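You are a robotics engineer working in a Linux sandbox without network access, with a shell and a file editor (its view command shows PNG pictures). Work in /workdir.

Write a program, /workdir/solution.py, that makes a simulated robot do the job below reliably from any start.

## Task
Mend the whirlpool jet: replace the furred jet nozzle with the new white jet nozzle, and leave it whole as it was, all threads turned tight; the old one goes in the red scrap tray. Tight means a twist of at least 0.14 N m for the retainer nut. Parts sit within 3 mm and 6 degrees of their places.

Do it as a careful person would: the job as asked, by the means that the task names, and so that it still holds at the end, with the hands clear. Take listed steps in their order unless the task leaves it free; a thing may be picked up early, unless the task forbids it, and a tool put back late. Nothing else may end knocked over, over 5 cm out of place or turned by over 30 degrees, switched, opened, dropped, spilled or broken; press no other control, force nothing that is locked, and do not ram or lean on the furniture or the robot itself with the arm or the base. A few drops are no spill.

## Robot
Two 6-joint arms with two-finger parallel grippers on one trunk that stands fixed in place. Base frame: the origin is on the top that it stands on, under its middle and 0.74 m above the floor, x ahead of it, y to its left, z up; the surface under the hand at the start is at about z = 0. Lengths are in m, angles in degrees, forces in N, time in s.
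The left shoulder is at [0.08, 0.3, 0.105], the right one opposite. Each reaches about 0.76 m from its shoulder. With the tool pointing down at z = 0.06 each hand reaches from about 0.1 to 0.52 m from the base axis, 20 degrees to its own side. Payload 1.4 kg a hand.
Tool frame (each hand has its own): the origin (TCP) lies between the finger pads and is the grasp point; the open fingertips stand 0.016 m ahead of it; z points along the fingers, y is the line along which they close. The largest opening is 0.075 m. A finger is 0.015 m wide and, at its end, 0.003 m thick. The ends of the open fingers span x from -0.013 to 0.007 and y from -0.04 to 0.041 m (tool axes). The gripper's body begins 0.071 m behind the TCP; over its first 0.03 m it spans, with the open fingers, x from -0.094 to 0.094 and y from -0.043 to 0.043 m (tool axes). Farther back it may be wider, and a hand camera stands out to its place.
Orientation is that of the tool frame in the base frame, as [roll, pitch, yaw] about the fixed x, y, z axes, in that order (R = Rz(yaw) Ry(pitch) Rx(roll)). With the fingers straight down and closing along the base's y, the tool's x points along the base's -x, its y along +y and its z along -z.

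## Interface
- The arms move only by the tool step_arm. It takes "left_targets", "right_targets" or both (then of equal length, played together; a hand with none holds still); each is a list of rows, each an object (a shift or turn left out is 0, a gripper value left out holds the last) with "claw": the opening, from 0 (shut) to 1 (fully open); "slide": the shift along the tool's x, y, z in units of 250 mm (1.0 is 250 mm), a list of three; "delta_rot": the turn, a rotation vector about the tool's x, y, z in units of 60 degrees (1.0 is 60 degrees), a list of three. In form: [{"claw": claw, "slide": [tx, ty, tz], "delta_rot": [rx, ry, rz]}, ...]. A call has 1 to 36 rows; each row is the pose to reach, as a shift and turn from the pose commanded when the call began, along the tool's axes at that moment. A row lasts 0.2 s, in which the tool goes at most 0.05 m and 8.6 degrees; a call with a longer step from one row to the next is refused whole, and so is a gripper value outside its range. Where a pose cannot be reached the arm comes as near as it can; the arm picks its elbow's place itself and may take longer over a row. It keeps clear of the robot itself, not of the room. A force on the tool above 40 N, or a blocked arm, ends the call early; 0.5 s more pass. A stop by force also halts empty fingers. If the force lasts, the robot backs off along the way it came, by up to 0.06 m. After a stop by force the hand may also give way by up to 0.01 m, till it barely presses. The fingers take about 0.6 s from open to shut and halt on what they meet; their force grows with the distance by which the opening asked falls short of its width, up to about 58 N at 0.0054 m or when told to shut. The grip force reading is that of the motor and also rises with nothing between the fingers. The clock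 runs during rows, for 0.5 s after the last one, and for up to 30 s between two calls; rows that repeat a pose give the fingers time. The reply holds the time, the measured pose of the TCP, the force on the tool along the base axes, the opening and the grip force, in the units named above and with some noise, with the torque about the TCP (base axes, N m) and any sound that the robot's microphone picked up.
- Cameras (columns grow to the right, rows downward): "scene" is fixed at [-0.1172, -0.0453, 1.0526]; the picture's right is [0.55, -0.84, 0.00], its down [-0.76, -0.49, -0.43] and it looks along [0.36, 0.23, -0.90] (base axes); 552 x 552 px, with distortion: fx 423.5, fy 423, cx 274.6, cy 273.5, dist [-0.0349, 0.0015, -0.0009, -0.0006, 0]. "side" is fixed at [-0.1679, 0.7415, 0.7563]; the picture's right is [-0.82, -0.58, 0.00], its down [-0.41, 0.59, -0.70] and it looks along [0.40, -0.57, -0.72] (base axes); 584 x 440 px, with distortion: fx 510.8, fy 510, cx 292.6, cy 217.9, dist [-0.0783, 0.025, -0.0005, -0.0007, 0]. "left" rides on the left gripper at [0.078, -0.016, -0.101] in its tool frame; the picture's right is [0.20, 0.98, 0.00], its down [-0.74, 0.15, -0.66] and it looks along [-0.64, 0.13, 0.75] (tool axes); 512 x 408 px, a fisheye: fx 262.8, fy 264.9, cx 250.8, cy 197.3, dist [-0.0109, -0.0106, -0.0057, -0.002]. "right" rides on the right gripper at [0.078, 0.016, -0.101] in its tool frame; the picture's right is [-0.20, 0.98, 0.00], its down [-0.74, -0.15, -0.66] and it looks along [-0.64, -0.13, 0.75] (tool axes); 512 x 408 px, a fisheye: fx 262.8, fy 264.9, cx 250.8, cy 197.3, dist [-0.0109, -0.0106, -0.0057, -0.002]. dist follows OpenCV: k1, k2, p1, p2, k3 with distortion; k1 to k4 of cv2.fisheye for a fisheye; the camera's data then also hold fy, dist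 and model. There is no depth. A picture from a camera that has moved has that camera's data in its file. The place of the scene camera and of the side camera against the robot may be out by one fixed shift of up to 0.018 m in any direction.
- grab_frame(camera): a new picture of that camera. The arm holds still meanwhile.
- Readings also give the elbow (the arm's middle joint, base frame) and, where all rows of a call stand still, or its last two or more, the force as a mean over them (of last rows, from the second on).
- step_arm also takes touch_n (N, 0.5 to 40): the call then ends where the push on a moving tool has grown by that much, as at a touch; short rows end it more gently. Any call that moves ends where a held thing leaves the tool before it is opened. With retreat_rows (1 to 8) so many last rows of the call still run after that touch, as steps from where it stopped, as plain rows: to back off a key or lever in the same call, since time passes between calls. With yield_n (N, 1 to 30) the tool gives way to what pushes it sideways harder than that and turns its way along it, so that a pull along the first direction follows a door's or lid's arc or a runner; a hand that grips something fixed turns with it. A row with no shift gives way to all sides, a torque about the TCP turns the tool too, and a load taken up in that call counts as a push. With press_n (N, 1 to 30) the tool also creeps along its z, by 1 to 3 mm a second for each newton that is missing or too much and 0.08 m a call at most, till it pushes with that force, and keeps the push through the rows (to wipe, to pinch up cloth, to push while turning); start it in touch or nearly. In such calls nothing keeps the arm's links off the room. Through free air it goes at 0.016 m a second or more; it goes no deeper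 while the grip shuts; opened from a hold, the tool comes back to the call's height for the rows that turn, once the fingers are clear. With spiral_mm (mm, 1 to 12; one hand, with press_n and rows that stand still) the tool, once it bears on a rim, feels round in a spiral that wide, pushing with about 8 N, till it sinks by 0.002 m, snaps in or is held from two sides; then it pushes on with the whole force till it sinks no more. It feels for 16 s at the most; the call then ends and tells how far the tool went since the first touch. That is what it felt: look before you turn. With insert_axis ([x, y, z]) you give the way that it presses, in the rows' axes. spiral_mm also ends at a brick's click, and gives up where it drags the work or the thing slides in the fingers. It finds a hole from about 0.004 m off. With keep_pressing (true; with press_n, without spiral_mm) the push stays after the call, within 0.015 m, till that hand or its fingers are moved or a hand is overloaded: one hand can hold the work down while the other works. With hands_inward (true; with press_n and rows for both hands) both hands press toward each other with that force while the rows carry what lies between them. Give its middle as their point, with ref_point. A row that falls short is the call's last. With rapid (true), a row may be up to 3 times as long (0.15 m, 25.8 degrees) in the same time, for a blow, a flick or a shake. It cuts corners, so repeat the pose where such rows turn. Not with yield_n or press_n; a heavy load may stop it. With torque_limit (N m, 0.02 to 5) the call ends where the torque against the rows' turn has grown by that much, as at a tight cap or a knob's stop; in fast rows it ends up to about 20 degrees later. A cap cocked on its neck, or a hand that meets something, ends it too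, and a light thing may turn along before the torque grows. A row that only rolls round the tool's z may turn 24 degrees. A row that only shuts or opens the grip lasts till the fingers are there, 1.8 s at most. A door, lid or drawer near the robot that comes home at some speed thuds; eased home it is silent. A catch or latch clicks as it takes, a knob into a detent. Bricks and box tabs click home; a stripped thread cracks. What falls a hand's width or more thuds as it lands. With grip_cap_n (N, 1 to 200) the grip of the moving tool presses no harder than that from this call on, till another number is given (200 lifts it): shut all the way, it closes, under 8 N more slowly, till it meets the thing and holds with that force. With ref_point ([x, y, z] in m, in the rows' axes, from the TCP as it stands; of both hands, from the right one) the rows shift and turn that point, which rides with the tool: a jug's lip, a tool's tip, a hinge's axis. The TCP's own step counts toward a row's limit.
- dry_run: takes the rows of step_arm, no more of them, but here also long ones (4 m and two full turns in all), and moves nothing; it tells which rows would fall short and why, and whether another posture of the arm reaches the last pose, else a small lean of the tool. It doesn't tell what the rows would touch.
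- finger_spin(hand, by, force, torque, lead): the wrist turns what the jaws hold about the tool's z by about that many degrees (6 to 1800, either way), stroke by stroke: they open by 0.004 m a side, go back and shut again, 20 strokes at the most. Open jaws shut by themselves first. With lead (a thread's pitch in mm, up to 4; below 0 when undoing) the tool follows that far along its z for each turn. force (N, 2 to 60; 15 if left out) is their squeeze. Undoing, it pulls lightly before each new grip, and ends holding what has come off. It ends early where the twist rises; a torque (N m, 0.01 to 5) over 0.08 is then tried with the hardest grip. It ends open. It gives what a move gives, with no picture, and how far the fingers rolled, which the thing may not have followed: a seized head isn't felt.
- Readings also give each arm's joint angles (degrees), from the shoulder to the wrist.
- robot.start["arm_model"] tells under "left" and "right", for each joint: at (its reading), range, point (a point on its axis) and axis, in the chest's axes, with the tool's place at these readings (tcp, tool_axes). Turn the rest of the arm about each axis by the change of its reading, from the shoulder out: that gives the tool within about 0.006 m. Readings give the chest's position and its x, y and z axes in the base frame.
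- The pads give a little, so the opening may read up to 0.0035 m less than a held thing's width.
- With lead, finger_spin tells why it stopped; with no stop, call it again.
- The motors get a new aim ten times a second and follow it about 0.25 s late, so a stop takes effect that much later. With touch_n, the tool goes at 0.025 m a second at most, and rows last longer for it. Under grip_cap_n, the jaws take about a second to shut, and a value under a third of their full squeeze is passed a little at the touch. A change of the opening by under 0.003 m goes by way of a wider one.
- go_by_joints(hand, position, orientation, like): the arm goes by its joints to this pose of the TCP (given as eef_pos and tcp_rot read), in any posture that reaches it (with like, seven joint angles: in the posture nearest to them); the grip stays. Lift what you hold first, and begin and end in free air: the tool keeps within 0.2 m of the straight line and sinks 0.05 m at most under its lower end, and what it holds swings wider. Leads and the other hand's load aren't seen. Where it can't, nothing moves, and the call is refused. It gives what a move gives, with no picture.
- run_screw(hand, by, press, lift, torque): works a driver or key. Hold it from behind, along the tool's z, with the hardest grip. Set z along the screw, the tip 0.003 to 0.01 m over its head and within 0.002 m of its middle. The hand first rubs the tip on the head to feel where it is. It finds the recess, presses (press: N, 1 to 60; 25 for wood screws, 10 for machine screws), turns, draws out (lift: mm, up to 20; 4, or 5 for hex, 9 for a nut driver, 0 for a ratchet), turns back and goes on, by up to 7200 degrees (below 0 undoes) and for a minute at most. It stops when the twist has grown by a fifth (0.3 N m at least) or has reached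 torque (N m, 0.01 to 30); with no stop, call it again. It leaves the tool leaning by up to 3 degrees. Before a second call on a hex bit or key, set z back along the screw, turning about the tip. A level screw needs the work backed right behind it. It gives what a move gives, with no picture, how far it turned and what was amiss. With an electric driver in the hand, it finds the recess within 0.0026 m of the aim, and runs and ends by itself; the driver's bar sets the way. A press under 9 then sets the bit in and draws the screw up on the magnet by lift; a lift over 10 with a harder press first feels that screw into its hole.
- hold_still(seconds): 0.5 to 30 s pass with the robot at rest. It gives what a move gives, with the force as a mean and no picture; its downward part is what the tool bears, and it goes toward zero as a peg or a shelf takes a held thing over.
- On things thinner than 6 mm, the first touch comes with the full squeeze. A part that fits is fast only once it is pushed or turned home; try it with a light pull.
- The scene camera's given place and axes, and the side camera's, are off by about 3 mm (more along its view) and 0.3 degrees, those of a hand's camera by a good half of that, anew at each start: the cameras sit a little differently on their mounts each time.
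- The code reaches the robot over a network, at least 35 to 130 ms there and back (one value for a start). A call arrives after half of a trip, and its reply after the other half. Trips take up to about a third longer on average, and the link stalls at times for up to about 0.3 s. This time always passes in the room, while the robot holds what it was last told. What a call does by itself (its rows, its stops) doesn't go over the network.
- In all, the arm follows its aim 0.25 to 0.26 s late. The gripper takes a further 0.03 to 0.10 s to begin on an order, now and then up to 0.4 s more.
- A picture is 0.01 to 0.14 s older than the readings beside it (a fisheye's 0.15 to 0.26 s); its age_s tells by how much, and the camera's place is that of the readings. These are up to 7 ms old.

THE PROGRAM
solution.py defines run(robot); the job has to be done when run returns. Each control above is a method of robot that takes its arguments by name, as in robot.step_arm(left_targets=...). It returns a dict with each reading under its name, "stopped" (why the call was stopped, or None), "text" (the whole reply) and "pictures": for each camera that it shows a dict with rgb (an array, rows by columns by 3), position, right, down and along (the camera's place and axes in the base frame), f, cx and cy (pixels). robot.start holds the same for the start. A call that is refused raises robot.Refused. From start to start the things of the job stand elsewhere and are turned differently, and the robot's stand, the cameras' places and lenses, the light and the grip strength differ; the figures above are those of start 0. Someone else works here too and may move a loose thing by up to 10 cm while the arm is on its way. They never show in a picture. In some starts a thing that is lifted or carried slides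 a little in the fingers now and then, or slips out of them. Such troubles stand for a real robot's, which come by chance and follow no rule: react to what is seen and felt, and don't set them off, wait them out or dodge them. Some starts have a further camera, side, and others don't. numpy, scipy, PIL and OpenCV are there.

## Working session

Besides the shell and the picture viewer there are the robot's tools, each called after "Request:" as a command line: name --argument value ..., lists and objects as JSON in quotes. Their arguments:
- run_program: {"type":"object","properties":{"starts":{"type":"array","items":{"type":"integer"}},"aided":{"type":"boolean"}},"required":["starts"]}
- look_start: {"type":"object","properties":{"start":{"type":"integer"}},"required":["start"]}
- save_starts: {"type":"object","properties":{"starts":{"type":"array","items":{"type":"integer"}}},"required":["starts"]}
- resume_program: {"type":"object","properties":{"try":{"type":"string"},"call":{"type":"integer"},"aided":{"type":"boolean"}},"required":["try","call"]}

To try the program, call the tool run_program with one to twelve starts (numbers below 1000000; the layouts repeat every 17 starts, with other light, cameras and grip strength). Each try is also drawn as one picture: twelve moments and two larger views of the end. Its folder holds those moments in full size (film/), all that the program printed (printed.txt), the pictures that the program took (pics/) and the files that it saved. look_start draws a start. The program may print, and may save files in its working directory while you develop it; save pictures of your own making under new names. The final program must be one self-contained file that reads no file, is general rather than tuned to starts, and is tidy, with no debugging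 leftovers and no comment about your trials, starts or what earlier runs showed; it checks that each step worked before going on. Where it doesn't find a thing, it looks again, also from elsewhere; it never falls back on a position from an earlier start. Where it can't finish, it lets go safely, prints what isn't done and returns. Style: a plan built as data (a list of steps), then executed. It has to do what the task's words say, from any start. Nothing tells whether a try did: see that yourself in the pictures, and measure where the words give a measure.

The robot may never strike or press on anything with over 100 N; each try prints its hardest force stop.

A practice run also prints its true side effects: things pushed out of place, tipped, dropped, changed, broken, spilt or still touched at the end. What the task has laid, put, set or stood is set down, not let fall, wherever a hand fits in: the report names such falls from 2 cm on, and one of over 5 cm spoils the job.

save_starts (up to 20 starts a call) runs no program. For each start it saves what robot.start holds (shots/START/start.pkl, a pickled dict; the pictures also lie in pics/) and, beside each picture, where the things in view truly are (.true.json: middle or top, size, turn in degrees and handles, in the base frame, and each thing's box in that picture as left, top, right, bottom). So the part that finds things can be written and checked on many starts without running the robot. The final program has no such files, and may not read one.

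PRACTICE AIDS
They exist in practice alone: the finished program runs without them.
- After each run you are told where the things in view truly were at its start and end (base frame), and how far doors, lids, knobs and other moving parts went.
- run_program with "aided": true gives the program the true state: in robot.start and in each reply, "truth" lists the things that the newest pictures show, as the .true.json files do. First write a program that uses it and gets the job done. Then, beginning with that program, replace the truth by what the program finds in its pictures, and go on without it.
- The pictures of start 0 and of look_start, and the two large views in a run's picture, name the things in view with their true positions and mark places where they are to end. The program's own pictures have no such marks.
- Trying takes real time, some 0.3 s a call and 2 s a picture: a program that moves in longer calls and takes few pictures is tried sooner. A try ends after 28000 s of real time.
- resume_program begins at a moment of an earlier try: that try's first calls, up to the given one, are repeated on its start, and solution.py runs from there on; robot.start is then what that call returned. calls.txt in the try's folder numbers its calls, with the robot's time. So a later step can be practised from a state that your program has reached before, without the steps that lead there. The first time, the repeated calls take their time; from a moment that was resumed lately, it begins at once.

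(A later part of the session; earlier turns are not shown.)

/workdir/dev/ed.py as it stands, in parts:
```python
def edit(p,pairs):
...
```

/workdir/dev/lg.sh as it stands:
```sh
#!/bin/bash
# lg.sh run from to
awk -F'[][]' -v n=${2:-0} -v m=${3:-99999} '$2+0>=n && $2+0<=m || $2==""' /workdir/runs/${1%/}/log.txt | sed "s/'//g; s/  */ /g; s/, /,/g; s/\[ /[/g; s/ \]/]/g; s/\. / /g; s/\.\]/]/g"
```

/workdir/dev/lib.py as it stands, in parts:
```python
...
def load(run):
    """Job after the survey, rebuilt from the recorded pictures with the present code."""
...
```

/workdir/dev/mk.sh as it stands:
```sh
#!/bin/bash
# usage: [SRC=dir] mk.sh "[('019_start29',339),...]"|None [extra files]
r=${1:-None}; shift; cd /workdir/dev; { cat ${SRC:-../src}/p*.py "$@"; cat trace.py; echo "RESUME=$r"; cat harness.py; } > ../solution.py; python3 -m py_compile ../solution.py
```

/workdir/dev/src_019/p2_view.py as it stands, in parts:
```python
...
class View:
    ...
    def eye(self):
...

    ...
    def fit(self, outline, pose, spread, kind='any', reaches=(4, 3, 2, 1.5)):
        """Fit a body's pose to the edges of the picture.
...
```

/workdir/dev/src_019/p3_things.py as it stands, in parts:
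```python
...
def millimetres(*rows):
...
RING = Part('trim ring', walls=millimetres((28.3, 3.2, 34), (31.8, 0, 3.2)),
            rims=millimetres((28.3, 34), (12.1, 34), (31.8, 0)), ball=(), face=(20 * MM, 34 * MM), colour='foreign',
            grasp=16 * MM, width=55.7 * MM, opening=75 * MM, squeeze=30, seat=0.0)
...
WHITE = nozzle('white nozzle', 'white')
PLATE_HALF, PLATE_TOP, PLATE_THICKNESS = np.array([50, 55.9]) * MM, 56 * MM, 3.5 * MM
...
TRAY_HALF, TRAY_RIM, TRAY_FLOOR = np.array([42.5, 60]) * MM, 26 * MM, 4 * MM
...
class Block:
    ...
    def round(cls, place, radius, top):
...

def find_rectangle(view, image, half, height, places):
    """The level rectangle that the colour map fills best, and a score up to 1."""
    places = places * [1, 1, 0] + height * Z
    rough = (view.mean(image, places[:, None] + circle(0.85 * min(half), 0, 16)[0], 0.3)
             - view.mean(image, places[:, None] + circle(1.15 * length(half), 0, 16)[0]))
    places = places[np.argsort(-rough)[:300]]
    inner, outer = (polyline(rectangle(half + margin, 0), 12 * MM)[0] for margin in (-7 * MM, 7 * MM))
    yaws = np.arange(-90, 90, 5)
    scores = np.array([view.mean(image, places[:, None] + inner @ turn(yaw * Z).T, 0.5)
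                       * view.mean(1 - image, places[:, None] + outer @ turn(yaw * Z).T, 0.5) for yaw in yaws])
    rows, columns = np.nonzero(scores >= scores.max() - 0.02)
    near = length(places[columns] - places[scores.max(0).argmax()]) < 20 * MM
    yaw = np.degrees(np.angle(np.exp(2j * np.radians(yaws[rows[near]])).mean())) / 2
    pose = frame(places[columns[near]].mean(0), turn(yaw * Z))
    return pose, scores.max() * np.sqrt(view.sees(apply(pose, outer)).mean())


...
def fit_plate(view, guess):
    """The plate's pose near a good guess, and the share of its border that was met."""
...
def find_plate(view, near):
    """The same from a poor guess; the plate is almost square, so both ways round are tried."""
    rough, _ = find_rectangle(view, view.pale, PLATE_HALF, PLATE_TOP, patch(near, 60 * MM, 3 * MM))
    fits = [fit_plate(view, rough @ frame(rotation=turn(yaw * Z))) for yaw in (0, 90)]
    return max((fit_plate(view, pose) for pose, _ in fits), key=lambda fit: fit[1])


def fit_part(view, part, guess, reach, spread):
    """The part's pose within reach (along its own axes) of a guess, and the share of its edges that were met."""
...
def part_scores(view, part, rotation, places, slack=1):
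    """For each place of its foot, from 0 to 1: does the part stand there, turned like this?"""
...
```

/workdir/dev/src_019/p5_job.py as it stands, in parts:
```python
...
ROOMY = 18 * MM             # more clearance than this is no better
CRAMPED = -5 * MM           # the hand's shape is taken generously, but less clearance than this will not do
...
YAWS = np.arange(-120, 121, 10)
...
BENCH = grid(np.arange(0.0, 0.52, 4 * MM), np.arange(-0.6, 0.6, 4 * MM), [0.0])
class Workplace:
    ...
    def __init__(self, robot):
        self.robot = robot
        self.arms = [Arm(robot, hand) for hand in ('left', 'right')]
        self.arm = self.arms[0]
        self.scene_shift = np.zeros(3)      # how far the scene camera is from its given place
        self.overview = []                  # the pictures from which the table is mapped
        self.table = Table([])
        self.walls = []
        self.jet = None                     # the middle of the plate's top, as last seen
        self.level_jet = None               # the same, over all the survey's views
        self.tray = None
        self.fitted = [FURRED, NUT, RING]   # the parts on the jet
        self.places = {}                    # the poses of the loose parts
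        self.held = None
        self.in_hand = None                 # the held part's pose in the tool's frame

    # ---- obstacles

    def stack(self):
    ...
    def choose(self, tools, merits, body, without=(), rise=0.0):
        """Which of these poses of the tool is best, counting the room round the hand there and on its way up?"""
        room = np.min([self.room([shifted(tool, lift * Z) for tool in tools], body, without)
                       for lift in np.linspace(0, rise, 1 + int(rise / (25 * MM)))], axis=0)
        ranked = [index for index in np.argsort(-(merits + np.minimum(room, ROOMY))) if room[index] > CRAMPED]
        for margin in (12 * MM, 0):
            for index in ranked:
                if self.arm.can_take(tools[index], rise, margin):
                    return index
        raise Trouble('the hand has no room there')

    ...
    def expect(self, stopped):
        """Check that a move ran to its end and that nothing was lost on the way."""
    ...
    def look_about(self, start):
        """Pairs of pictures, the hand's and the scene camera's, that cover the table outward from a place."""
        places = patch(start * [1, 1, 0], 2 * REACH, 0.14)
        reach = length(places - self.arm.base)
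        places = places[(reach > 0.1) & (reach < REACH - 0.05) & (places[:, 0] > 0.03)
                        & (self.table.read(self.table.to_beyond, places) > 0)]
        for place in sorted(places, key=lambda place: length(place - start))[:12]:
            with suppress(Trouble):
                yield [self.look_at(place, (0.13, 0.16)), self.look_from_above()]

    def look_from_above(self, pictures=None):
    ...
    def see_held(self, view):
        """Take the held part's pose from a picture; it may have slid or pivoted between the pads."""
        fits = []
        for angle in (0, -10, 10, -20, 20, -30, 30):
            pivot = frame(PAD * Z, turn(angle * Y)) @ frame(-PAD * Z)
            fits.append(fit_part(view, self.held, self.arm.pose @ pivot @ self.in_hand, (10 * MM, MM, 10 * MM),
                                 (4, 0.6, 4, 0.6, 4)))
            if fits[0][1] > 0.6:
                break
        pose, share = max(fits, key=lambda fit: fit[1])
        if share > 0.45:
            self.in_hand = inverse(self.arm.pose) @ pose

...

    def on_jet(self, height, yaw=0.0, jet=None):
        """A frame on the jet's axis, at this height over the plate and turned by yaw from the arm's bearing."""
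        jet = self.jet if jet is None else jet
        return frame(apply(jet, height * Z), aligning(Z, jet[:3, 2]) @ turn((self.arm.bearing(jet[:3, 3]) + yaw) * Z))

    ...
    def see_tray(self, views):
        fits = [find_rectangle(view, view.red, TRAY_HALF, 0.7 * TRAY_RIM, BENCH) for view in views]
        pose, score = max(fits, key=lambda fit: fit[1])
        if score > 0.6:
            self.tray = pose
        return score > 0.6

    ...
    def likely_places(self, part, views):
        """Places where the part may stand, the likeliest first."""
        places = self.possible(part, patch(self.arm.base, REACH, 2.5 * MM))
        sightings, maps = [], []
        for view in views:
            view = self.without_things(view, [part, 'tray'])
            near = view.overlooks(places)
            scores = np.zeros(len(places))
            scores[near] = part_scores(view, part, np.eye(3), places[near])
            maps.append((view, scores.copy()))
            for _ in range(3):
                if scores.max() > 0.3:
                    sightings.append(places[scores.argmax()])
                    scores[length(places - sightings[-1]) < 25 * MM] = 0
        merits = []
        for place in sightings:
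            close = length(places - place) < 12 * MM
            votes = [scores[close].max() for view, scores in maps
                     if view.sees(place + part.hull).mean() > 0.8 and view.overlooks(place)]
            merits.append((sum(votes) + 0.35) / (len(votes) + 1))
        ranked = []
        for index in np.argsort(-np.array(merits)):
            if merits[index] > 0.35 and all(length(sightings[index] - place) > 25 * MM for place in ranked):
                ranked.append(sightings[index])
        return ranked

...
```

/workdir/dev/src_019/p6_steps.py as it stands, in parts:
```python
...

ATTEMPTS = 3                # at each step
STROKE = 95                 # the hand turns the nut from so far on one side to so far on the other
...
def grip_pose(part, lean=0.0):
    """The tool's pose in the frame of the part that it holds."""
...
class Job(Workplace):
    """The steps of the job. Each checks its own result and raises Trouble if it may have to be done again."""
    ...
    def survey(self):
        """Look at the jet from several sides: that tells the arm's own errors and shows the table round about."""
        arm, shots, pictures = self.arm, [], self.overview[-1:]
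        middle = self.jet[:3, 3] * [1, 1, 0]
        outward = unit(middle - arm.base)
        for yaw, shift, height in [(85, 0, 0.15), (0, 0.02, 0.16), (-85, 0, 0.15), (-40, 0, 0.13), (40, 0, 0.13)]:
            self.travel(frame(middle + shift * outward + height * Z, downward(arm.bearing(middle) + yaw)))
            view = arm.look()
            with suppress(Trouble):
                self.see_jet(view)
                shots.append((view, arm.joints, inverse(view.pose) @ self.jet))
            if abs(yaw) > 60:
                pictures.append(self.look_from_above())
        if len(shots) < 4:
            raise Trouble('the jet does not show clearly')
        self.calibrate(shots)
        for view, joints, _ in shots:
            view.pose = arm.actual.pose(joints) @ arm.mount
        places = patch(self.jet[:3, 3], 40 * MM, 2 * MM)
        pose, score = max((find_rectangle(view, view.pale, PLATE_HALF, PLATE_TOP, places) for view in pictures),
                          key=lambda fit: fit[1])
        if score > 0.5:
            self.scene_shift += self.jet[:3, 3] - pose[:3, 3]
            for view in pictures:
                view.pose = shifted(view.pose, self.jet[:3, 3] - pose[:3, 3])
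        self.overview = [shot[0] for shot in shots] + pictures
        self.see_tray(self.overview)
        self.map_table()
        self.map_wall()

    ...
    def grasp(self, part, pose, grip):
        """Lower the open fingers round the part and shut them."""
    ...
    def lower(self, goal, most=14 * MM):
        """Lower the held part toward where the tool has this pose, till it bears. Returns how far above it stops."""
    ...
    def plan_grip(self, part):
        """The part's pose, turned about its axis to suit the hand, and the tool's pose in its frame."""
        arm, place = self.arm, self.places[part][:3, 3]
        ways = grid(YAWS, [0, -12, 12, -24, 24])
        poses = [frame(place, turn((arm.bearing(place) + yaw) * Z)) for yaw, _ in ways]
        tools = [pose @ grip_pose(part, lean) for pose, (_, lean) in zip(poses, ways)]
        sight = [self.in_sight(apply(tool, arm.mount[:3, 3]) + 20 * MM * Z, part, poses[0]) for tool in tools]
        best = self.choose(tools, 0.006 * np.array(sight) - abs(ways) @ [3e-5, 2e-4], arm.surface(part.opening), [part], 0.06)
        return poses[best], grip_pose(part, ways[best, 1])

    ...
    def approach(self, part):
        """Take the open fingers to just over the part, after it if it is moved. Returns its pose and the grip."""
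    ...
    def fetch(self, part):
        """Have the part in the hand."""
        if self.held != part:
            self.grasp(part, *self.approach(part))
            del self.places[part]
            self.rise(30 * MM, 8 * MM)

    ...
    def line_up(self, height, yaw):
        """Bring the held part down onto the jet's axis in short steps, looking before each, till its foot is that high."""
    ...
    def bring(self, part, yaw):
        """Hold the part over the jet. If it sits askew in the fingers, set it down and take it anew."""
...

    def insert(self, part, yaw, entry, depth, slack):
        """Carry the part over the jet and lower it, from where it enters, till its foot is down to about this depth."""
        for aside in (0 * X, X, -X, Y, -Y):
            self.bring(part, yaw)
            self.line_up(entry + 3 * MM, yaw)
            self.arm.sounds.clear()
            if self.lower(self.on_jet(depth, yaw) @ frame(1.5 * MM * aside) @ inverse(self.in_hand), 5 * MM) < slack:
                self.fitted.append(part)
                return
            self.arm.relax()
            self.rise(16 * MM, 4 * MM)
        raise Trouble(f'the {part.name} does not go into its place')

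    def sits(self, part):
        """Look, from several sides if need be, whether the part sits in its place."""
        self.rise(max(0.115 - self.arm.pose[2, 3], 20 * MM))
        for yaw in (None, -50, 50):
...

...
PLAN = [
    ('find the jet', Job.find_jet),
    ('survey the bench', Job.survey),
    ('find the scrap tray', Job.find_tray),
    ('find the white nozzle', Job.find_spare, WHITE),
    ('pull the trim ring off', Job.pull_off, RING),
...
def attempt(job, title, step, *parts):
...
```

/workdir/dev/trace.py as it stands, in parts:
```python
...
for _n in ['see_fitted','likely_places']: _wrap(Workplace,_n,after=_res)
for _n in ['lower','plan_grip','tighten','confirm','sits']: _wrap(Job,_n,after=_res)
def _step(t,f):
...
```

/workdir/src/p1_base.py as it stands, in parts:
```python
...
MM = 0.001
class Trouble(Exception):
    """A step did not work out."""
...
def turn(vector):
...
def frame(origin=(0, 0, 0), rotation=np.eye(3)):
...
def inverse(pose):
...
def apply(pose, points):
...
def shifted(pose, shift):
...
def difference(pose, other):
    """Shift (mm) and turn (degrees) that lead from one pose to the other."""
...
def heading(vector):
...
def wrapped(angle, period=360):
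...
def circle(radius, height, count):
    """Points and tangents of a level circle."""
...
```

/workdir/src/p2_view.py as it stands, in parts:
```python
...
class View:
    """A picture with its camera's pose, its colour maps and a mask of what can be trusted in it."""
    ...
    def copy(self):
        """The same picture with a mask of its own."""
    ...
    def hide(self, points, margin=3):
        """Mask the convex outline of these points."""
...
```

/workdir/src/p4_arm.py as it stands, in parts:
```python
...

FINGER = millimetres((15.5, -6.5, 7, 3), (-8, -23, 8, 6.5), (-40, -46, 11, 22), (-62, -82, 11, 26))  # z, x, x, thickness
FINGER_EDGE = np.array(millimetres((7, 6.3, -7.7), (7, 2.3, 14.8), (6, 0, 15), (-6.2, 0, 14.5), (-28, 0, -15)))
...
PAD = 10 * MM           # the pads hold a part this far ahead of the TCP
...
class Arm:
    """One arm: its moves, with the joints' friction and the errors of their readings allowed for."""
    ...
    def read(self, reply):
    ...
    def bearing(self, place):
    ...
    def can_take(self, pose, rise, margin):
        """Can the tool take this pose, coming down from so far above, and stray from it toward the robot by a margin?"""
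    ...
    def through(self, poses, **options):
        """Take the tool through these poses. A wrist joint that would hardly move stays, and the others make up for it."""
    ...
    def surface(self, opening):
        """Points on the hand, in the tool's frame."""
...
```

Request:
resume_program --try "019_start31" --call 236 --aided true

```text
start 31: the program ran to its end; ended at 738 s after 95 calls; force stops 0; side effects: none; picture: runs/023_start31/film.png
truly, at the start (base frame, m): white jet nozzle middle [0.149, 0.02, 0.018], turned 107.0 degrees; retainer nut middle [0.28, 0.137, 0.074], turned -90.0 degrees; chrome trim ring middle [0.28, 0.137, 0.073], turned -90.0 degrees; furred jet nozzle middle [0.28, 0.137, 0.083], turned -90.0 degrees; jet scrap top [0.243, 0.308, 0.004], turned -78.0 degrees; white mosaic tile middle [0.358, -0.238, 0.006], turned -87.0 degrees; green mosaic tile middle [0.438, -0.238, 0.006], turned -88.0 degrees; green mosaic tile middle [0.278, -0.238, 0.006], turned -95.0 degrees; blue mosaic tile middle [0.358, -0.153, 0.006], turned -86.0 degrees; blue mosaic tile middle [0.438, -0.153, 0.006], turned -92.0 degrees; red scrap tray middle [0.243, 0.308, 0.013], turned -78.0 degrees; drain leaflet middle [0.594, -0.393, 0.133], turned -90.0 degrees; white mosaic tile middle [0.278, -0.153, 0.006], turned -93.0 degrees; drain cover middle [0.41, -0.483, 0.004], turned -90.0 degrees; jet leaflet middle [0.526, 0.098, 0.133], turned -89.0 degrees; spacer block middle [0.195, -0.253, 0.007], turned 0.0 degrees
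truly, at the end (base frame, m): white jet nozzle middle [0.28, 0.137, 0.083], turned 141.0 degrees; retainer nut middle [0.28, 0.137, 0.074], turned -34.0 degrees; chrome trim ring middle [0.28, 0.137, 0.073], turned -84.0 degrees; furred jet nozzle middle [0.246, 0.305, 0.022], turned -51.0 degrees; jet scrap top [0.243, 0.308, 0.004], turned -78.0 degrees; white mosaic tile middle [0.358, -0.238, 0.006], turned -87.0 degrees; green mosaic tile middle [0.438, -0.238, 0.006], turned -88.0 degrees; green mosaic tile middle [0.278, -0.238, 0.006], turned -95.0 degrees; blue mosaic tile middle [0.358, -0.153, 0.006], turned -86.0 degrees; blue mosaic tile middle [0.438, -0.153, 0.006], turned -92.0 degrees; drain leaflet middle [0.594, -0.393, 0.133], turned -90.0 degrees; white mosaic tile middle [0.278, -0.153, 0.006], turned -93.0 degrees; drain cover middle [0.41, -0.483, 0.004], turned -90.0 degrees; red scrap tray middle [0.243, 0.308, 0.013], turned -78.0 degrees; spacer block middle [0.195, -0.253, 0.007], turned 0.0 degrees; spacer block middle [0.195, -0.353, 0.007], turned 0.0 degrees
```

```bash
cd /workdir; ls runs | tail -4; dev/lg.sh 022_start25 341 346 | cut -c1-150; echo; dev/lg.sh 023_start31 236 246 | cut -c1-150;  grep -E " lower | rub " runs/023_start31/log.txt | tr '\n' ' '
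```

```text
020_start19
021_start29
022_start25
023_start31
[341] mv t762 n8 <[232.7 284.3 109.1] z[1.6 -0] y176> lag [0.7 0.9 1.2 -0.6 -0.2 0] F [5.2 0.1 11.3] Tz 0.00 w 56.0 
[341] lower () -> 0.0256
[342] mv t796 n16 <[231.7 283.6 104.5] z[1.2 -0] y176> lag [0.4 0.9 -2.1 1.2 -0.2 -0.1] F [-5.3 0.2 -3.8] Tz 0.04 w 55.8 
[342] rub 1.5
[343] mv t798 n7 <[231.1 283.3 100.1] z[1.1 0] y176> lag [0.5 0.6 -0 0.3 -0.2 -0.1] F [1.2 -0.2 2.3] Tz 0.02 w 55.8 
[344] mv t800 n7 <[231.6 283.7 95.5] z[1.3 -0] y176> lag [0.3 0.7 0 0.4 -0.2 -0.1] F [0.7 -0.7 2.5] Tz -0.07 w 55.8 
[345] mv t802 n7 <[231.4 283.7 89.6] z[1 0] y176> lag [0.5 0.5 -0 0.4 -0.2 -0] F [1 -0.1 2.7] Tz 0.00 w 55.8 
[346] mv t804 n7 <[231.7 283.5 84.7] z[1.1 0.1] y176> lag [0.5 0.4 0.1 0.4 -0.3 -0.2] F [0.5 -0.1 2.5] Tz 0.03 w 55.8 

[236] mv t493 n7 <[277.8 134.2 101.3] z[0.3 -1.4] y-122> lag [-0.7 1.4 2.1 -1.2 1.2 0.1] F [-2.5 1.2 6.8] Tz 0.00 w 48.1 
[236] lower () -> 0.0128
[237] mv t525 n16 <[280.5 134.8 94.2] z[-0.3 -1.2] y-123> lag [-0.6 0.5 -0.4 0.2 0.9 0.2] F [-5.9 1.6 -2.9] Tz 0.08 w 48.3 
[237] rub 1.5
[238] mv t527 n7 <[280.4 133.6 94.8] z[1.2 -1.8] y-123> lag [-0.2 -0.4 2.2 -0.7 1.8 0.1] F [4.8 -0.8 6.2] Tz 0.03 w 48.3 
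[238] lower () -> 0.00628
[239] mv t531 n16 <[281.1 134.1 94.4] z[0.4 -1.7] y-123> lag [-0.5 1.5 0.1 -0.3 1.1 0.1] F [-5.2 2.6 1.8] Tz 0.01 w 48.3 
[240] mv t535 n16 <[280.7 132.5 94.2] z[0.1 -1.7] y-123> lag [-0.6 1.2 0.3 -0.7 1.5 -0.3] F [-5.7 3 1.2] Tz 0.07 w 48.3 
[241] mv t539 n16 <[279.8 135.1 88.3] z[-0.4 -0.5] y-123> lag [-0.7 0.7 -0.4 -0.4 0.6 0.3] F [-8.5 4.2 -3.9] Tz 0.13 w 47.8 
[241] rub 3.5
[242] mv t540 n6 <[278.5 134 88.5] z[0.7 -1.1] y-123> lag [-0.4 -0.7 2.4 -1.4 0.9 -0] F [8.3 -3.9 8] Tz -0.10 w 48.1 
[242] lower () -> -2.61e-05
[244] mv t550 n34 <[281.6 135.6 88.6] z[-0.3 -0.7] y47> lag [0 -0.5 2.2 -0.9 1.5 1.3] F [3.9 -4.3 5] Tz -0.01 w 48.1 
[245] mv t550 n2 <[282.1 136.4 88.4] z[-0.3 -0.7] y47> lag [-0.3 0.2 0.5 0.3 0.8 0.4] F [-0.6 -0.4 1] Tz 0.03 w 48.1 
[246] mv t552 n3 <[282.3 136.3 88.8] z[-0.3 -0.7] y47> lag [-0.3 0.2 0.7 0.2 0.8 0.4] F [-0.9 -0.1 0.1] Tz 0.03 w 68.2 
[50]    lower () -> 0.00187 [122]    lower () -> 0.0022 [151]    lower () -> -0.00279 [192]    lower () -> -0.00167 [236]    lower () -> 0.0128 [237]   rub 1.5 [238]    lower () -> 0.00628 [241]   rub 3.5 [242]    lower () -> -2.61e-05 [317]    lower () -> 0.0257 [319]   rub 2.5 [325]    lower () -> -0.00182 
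```

```bash
cd /workdir && cat > /tmp/g.py <<'E'
import sys,pickle,glob
for f in sorted(glob.glob('/workdir/dev/src_019/p*.py')): exec(compile(open(f).read(),f,'exec'))
np.set_printoptions(precision=0,suppress=True,linewidth=200)
past=pickle.load(open('/workdir/runs/019_start19/calls.pkl','rb'))
class R:
    Refused=KeyError; start=past[0][2]; i=0
    def __getattr__(s,n):
        def f(**k):
            R.i+=1; assert past[R.i][0]==n,(R.i,n); return past[R.i][2]
        return f
job=Job(R())
for e in PLAN[:10]: attempt(job,*e)
arm=job.arm; part=WHITE; place=job.places[part][:3,3]; print(R.i,place*1000,job.jet[:3,3]*1000,arm.bearing(place))
res={}
oc=Arm.can_take
def ct(s,pose,rise,m):
    r=oc(s,pose,rise,m)
    if rise: 
        p=inverse(frame(place))@pose; res[(round(wrapped(heading(-p[:3,0])-arm.bearing(place))),round(np.degrees(np.arcsin(p[2,0]))),round(m*1000))]=r
    return r
Arm.can_take=ct
job.plan_grip(part); print(' '.join('%d/%d/%d:%s'%(*k,'OK' if v else '-') for k,v in res.items()))
for F in (FINGER,millimetres((15.5,-6.5,7,3),(-8,-25,8,6.5),(-40,-66,11,22),(-62,-86,11,26))):
    FINGER=F; print('yaw ',YAWS*1.)
    for lean in (0,-12,12,-24,24):
        tools=[frame(place,turn((arm.bearing(place)+y)*Z))@grip_pose(part,lean) for y in YAWS]
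        room=np.min([job.room([shifted(t,l*Z) for t in tools],arm.surface(part.opening),[part]) for l in (0,.03,.06)],axis=0)
        print('%4d'%lean,room*1000)
E
python3 /tmp/g.py; dev/lg.sh 019_start29 150 160 | cut -c1-200
```

```text
204 [139. 247.  -3.] [231. 286.  56.] -39.343239012390896
50/0/12:- 60/0/12:- -80/0/12:- -90/0/12:- -70/12/12:- 70/0/12:- -80/12/12:- 40/0/12:OK
yaw  [-120. -110. -100.  -90.  -80.  -70.  -60.  -50.  -40.  -30.  -20.  -10.    0.   10.   20.   30.   40.   50.   60.   70.   80.   90.  100.  110.  120.]
   0 [-11.  -4.   2.   5.   5.   3.   3.   2.  -6. -19. -33. -41. -41. -40. -24.  -8.   3.   6.   5.   4.   2.   2.   1.   1.  -3.]
 -12 [-13.  -4.   2.   5.   3.   2.  -3.  -6.  -5. -19. -33. -40. -41. -39. -24.  -8.   1.  -4.  -6.  -3.   2.   3.   1.   1.  -3.]
  12 [-13.  -4.   2.   5.   6.   7.   3.   3.  -6. -18. -27. -25. -20. -22. -16.  -6.  -1.  -1.  -3.  -3.  -3.  -3.  -3.   0.  -3.]
 -24 [-13.  -4.   2.   2.   2.   1.  -3. -11. -21. -25. -31. -41. -42. -40. -24. -17. -24. -22. -13.  -4.   2.   5.   2.   2.  -3.]
  24 [-13.  -4.   2.   6.   8.   7.   6.   3.  -2.  -6.  -5.  -2. -12. -12. -10.  -7. -17. -13.  -7. -14. -12. -12.  -7.  -7.  -3.]
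yaw  [-120. -110. -100.  -90.  -80.  -70.  -60.  -50.  -40.  -30.  -20.  -10.    0.   10.   20.   30.   40.   50.   60.   70.   80.   90.  100.  110.  120.]
   0 [-11.  -4.   2.   5.   5.   3.   3.   2.  -6. -19. -33. -41. -41. -40. -24.  -8.   2.   4.   0.  -1.  -2.  -0.   1.   1.  -3.]
 -12 [-13.  -4.   2.   5.   3.   2.  -3.  -6.  -5. -19. -33. -40. -41. -39. -24.  -8.   1.  -4.  -6.  -3.   2.   3.   1.   1.  -3.]
  12 [-13.  -4.   2.   5.   6.   7.   3.   3.  -6. -18. -27. -25. -20. -22. -16.  -6.  -8.  -5.  -5.  -5.  -5.  -8.  -5.  -4.  -3.]
 -24 [-13.  -4.   2.   2.   2.   1.  -3. -11. -21. -25. -31. -41. -42. -40. -24. -17. -24. -22. -13.  -4.   2.   5.   2.   2.  -3.]
  24 [-13.  -4.   2.   6.   8.   7.   6.   3.  -2.  -6.  -5.  -6.  -7. -16. -16. -16. -17. -13. -15. -16. -16. -16. -13. -13.  -9.]
[150] tray True <[242.2 342.2 18.2] z[0 0] y78>
[151] DRY left hand would fall short: row 10,11,12,13,14,15,16,17,18,19,20,21,22 (row 10
[152] DRY left hand would fall short: row 10,11,12,13,14,15,16,17,18,19,20,21,22 (row 10
[155] mv t341 n12 <[235.4 335.5 115.5] z[8.1 2.8] y-154> lag [0.6 0.3 -0 0.3 1.5 -1.5] F [4.2 -0.5 3.4] Tz 0.02 w 13.7 
[156] mv t343 n6 <[241.3 341.6 77.9] z[8.8 4.1] y-157> lag [0.7 0.9 1.2 1 0.3 0.3] F [0.4 -0.1 2.7] Tz -0.05 w 13.7 
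[157] look S[230 187 61]/-90/0 W[194 -6 18]/42/0 N[99 126 11]/-131/0 R[267 34 17]/-107/0 F[241 340 58]/-25/10 T[240 340 13]/-101/0
[157] fit_part (furred nozzle) -> (<[250.1 347.4 29.6] z[-2 -1.3] y24>,0.564)
[157] fit_part (furred nozzle) -> (<[245.5 343.9 39.7] z[-9.1 -4.2] y23>,0.576)
[157] fit_part (furred nozzle) -> (<[247.8 345.8 31.1] z[8.1 3.2] y24>,0.531)
[157] fit_part (furred nozzle) -> (<[251.5 347.4 33.2] z[-21.1 -9.3] y23>,0.491)
[157] fit_part (furred nozzle) -> (<[243.4 343.4 36.5] z[17.1 7.1] y24>,0.609)
[157] fit_part (furred nozzle) -> (<[253.8 348.3 31.1] z[-24.7 -11] y23>,0.359)
[157] fit_part (furred nozzle) -> (<[240.2 341.1 34.4] z[26.2 11.1] y24>,0.139)
[157] in_hand <[4.6 0.4 41.4] z[-27.5 0] y180>
[157] in_tray () -> True
[158] mv t346 n9 <[242 342.8 65.7] z[18.8 8.8] y-155> lag [5.4 -13.7 10 -2.1 3.7 3.2] F [2.8 3.5 3.6] Tz -0.10 w 13.7 ["left hand out of reach,approached as far as the arm can: row 5 (row 5: the arm w
[158] put the furred nozzle in the scrap tray: the arm cannot reach there
[159] mv t347 n2 <[241.9 342.1 65] z[18.8 8.9] y-155> lag [-0 0.6 -0.2 0.9 -0.4 -0.2] F [2.1 1.9 3.2] Tz -0.09 w 13.7 
[160] mv t350 n10 <[239.4 340.1 129.1] z[17.7 8.7] y-156> lag [-0.4 1.1 -2.1 1.2 -0.5 -0.3] F [-3 1.6 -5.1] Tz -0.10 w 13.7 
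[160] ===== put the furred nozzle in the scrap tray
```

```bash
cd /workdir && grep -E "plan_grip|white nozzle\)|do not" runs/019_start19/log.txt | sed 's/  */ /g' | cut -c1-170 | tail -22; dev/lg.sh 019_start19 255 258 | cut -c1-170; grep -E "plan_grip|white nozzle\)" runs/013_start2/log.txt 2>/dev/null | head -5; ls runs | grep -E "start(2|19|36)$"
```

```text
[26] likely_places (white nozzle) -> ([140. 247.3 0. ], [ 140. -150.2 0. ], [ 40. -170.2 0. ], [45. 99.8 0. ])
[86] plan_grip (white nozzle) -> (<[140. 247.3 0. ] z[0. 0.] y1>, <[ 0. 0. 40.] z[0. 0.] y180>)
[91] fit_part (white nozzle) -> (<[139.3 247. -2.8] z[0.2 0.2] y-0>, 0.853)
[91] confirm (white nozzle) -> True
[212] plan_grip (white nozzle) -> (<[139.3 247. -2.8] z[0. 0.] y1>, <[ 0. 0. 40.] z[0. 0.] y180>)
[217] fit_part (white nozzle) -> (<[139.5 246.5 -2.6] z[0.2 0.1] y-0>, 0.815)
[217] confirm (white nozzle) -> True
[251] plan_grip (white nozzle) -> (<[139.5 246.5 -2.6] z[0. 0.] y10>, <[ 2.1 0. 39.8] z[-11.9 0. ] y180>)
[255] fit_part (white nozzle) -> (<[137.8 248. -1.9] z[0.2 0. ] y-0>, 0.754)
[258] seat the white nozzle: the fingers do not get round the white nozzle
[286] plan_grip (white nozzle) -> (<[137.8 248. -1.9] z[0. 0.] y11>, <[ 2.1 0. 39.8] z[-11.9 0. ] y180>)
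[291] fit_part (white nozzle) -> (<[140.5 247.4 -2.5] z[0.1 0.2] y-0>, 0.851)
[291] confirm (white nozzle) -> True
[325] plan_grip (white nozzle) -> (<[140.5 247.4 -2.5] z[0. 0.] y1>, <[ 2.1 0. 39.8] z[-11.9 0. ] y180>)
[329] fit_part (white nozzle) -> (<[137.8 248. -2.6] z[ 0.4 -0. ] y0>, 0.66)
[331] seat the white nozzle: the fingers do not get round the white nozzle
[359] plan_grip (white nozzle) -> (<[137.8 248. -2.6] z[0. 0.] y11>, <[ 2.1 0. 39.8] z[-11.9 0. ] y180>)
[364] fit_part (white nozzle) -> (<[140.1 246.9 -3.1] z[0.2 0.1] y-0>, 0.847)
[364] confirm (white nozzle) -> True
[398] plan_grip (white nozzle) -> (<[140.1 246.9 -3.1] z[0. 0.] y1>, <[ 2.1 0. 39.8] z[-11.9 0. ] y180>)
[402] fit_part (white nozzle) -> (<[138.1 248.1 -1.8] z[ 0.1 -0.2] y0>, 0.671)
[405] seat the white nozzle: the fingers do not get round the white nozzle
[255] look W[138 248 18]/136/0 N[311 426 11]/-114/0 R[314 148 17]/-117/0 F[195 119 22]/-140/0 T[191 117 13]/-157/0
[255] fit_part (white nozzle) -> (<[137.8 248 -1.9] z[0.2 0] y-0>,0.754)
[256] mv t395 n5 <[142.4 247.7 61.4] z[-11 -2.3] y-170> lag [0.3 -0.1 0.8 0.9 -0.3 0.2] F [3.7 -2.2 1.2] Tz 0.06 w 32.0 
[257] mv t397 n5 <[140.9 248.2 60.5] z[-11.3 -2.3] y-170> lag [0 0.3 0.7 0.3 -0.4 0.2] F [2.4 -1.8 1.9] Tz 0.10 w 32.0 
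[258] mv t399 n8 <[140.8 247.5 48.4] z[-11.3 -2.6] y-170> lag [0 2.2 2.5 -2.7 -0.1 0.5] F [-0.1 -1.3 16] Tz -0.11 w 31.9 
[258] seat the white nozzle: the fingers do not get round the white nozzle
[32]    likely_places (white nozzle) -> (([127.5 245.2   0. ], 0.602), ([487.5 160.2   0. ], 0.468), ([492.5 230.2   0. ], 0.284))
[152]    plan_grip (white nozzle) -> (<[127.5 245.2   0. ] z[0. 0.] y1>, <[ 0.  0. 40.] z[0. 0.] y180>)
[157]    fit_part (white nozzle) -> (<[129.  242.8  -1.8] z[0.2 0. ] y-0>, 0.782)
[157]    confirm (white nozzle) -> True
[158]    plan_grip (white nozzle) -> (<[129.  242.8  -1.8] z[0. 0.] y0>, <[ 0.  0. 40.] z[0. 0.] y180>)
013_start2
019_start19
020_start19
```

```bash
cd /workdir && cat > /tmp/e.py <<'E'
exec(open('/workdir/dev/ed.py').read())
edit('src/p4_arm.py',[
("(-8, -23, 8, 6.5), (-40, -46, 11, 22), (-62, -82, 11, 26))","(-8, -25, 8, 6.5), (-40, -66, 11, 22), (-62, -86, 11, 26))"),
])
edit('src/p5_job.py',[
(("        ranked = [index for index in np.argsort(-(merits","        raise Trouble('the hand has no room there')"),
"""        merits = merits + np.minimum(room, ROOMY) + 2 * np.minimum(room - 4 * MM, 0)
        options = [(index, margin) for index in np.flatnonzero(room > CRAMPED) for margin in (12 * MM, 6 * MM, 0)]
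        for index, margin in sorted(options, key=lambda option: -merits[option[0]] - option[1]):
            if self.arm.can_take(tools[index], rise, margin):
                return index
"""),
(("        fits = []\n        for angle in (0, -10","    def on_jet"),
'''        def fit(angle):
            pivot = frame(PAD * Z, turn(angle * Y)) @ frame(-PAD * Z)
            return fit_part(view, self.held, self.arm.pose @ pivot @ self.in_hand, (10 * MM, MM, 10 * MM),
                            (4, 0.6, 4, 0.6, 4))

        pose, share = fit(0)
        if share < 0.45:
            pose, share = best_of(map(fit, (-10, 10, -20, 20, -30, 30)))
            if share < 0.65:
                return
        self.in_hand = inverse(self.arm.pose) @ pose

    def see_jet(self, view):
        """Take the jet's pose from a picture of the hand's camera, if it shows clearly there."""
        masked = view.copy()
        for block in self.stack():
            masked.hide(block.hull)
        pose, share = fit_plate(masked, self.jet)
        if share < 0.7:
            again = find_plate(masked, self.jet[:3, 3]) if self.level_jet is None else fit_plate(masked, self.level_jet)
            pose, share = best_of([(pose, share), again])
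        clear = share > 0.55 and (self.level_jet is None or abs(difference(pose, self.level_jet)).max() < 6)
        if clear:
            self.jet = pose
        return clear

'''),
("""        fits = [find_rectangle(view, view.red, TRAY_HALF, 0.7 * TRAY_RIM, BENCH) for view in views]
        pose, score = max(fits, key=lambda fit: fit[1])
""","""        pose, score = best_of(find_rectangle(view, view.red, TRAY_HALF, 0.7 * TRAY_RIM, BENCH) for view in views)
"""),
("part_scores(view, part, np.eye(3), places[near])","part_scores(view.copy(), part, np.eye(3), places[near])"),
("        self.in_hand = None                 # the held part's pose in the tool's frame\n",
"        self.in_hand = None                 # the held part's pose in the tool's frame\n        self.failed_grips = []              # poses of the tool in which it did not get hold of a loose part\n"),
])
edit('src/p3_things.py',[
("def find_rectangle(","""def best_of(fits):
    return max(fits, key=lambda fit: fit[1])


def find_rectangle("""),
("    return max((fit_plate(view, pose) for pose, _ in fits), key=lambda fit: fit[1])","    return best_of(fit_plate(view, pose) for pose, _ in fits)"),
])
edit('src/p6_steps.py',[
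("ATTEMPTS = 3                # at each step","ATTEMPTS = 4                # at each step"),
("""            with suppress(Trouble):
                self.see_jet(view)
                shots""","""            if self.see_jet(view):
                shots"""),
("""        pose, score = max((find_rectangle(view, view.pale, PLATE_HALF, PLATE_TOP, places) for view in pictures),
                          key=lambda fit: fit[1])
""","""        pose, score = best_of(find_rectangle(view, view.pale, PLATE_HALF, PLATE_TOP, places) for view in pictures)
"""),
("""        best = self.choose(tools, 0.006 * np.array(sight) - abs(ways) @ [3e-5, 2e-4], arm.surface(part.opening), [part], 0.06)
""","""        failures = [sum(abs(difference(tool, failed)).max() < 15 for failed in self.failed_grips) for tool in tools]
        merits = 0.006 * np.array(sight) - 0.015 * np.array(failures) - abs(ways) @ [3e-5, 2e-4]
        best = self.choose(tools, merits, arm.surface(part.opening), [part], 0.06)
"""),
("""            self.grasp(part, *self.approach(part))
            del self.places[part]
""","""            pose, grip = self.approach(part)
            self.failed_grips.append(pose @ grip)
            self.grasp(part, pose, grip)
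            self.failed_grips.pop()
            del self.places[part]
"""),
(("    def insert(self","    def sits("),
'''    def rub(self, goal, above):
        """Move the held part in growing circles on the rim that stops it so far above its goal. True if it drops in."""
        for radius in np.arange(1.5, 5) * MM:
            path = [shifted(goal, point) for point in circle(radius, above - 3.5 * MM, 12)[0]]
            self.expect(self.arm.through(path, free=False))
            if self.arm.pose[2, 3] - goal[2, 3] < above - 2 * MM:
                return True
        return False

    def insert(self, part, yaw, entry, depth, slack):
        """Carry the part over the jet and lower it, from where it enters, till its foot is down to about this depth."""
        self.bring(part, yaw)
        self.line_up(entry + 3 * MM, yaw)
        self.arm.sounds.clear()
        goal = self.on_jet(depth, yaw) @ inverse(self.in_hand)
        for _ in range(ATTEMPTS):
            above = self.lower(goal, 5 * MM)
            if above < slack:
                self.fitted.append(part)
                return
            if not self.rub(goal, above):
                break
        raise Trouble(f'the {part.name} does not go into its place')

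'''),
])
edit('dev/trace.py',[("for _n in ['lower',","for _n in ['rub','lower',")])
E
python3 /tmp/e.py && dev/mk.sh None && python3 - <<'E'
import sys; sys.path.insert(0,'/workdir/dev')
from lib import *
past=pickle.load(open('/workdir/runs/019_start26/calls.pkl','rb'))
pic=past[315][2]['pictures']['left']; v=View(pic)
g=frame([.231,.186,.056],turn(0*Z))
v.hide(apply(g,RING.hull))
for y in (0,1,-1): p,s=fit_plate(v,g@frame(rotation=turn(y*Z))); print(p[:3,3]*1000,s)
E
```

```text
[229.8  192.66  57.26] 0.7853543162345886
[229.48 190.2   55.38] 0.822371244430542
[229.79 192.66  57.29] 0.7854117751121521
```

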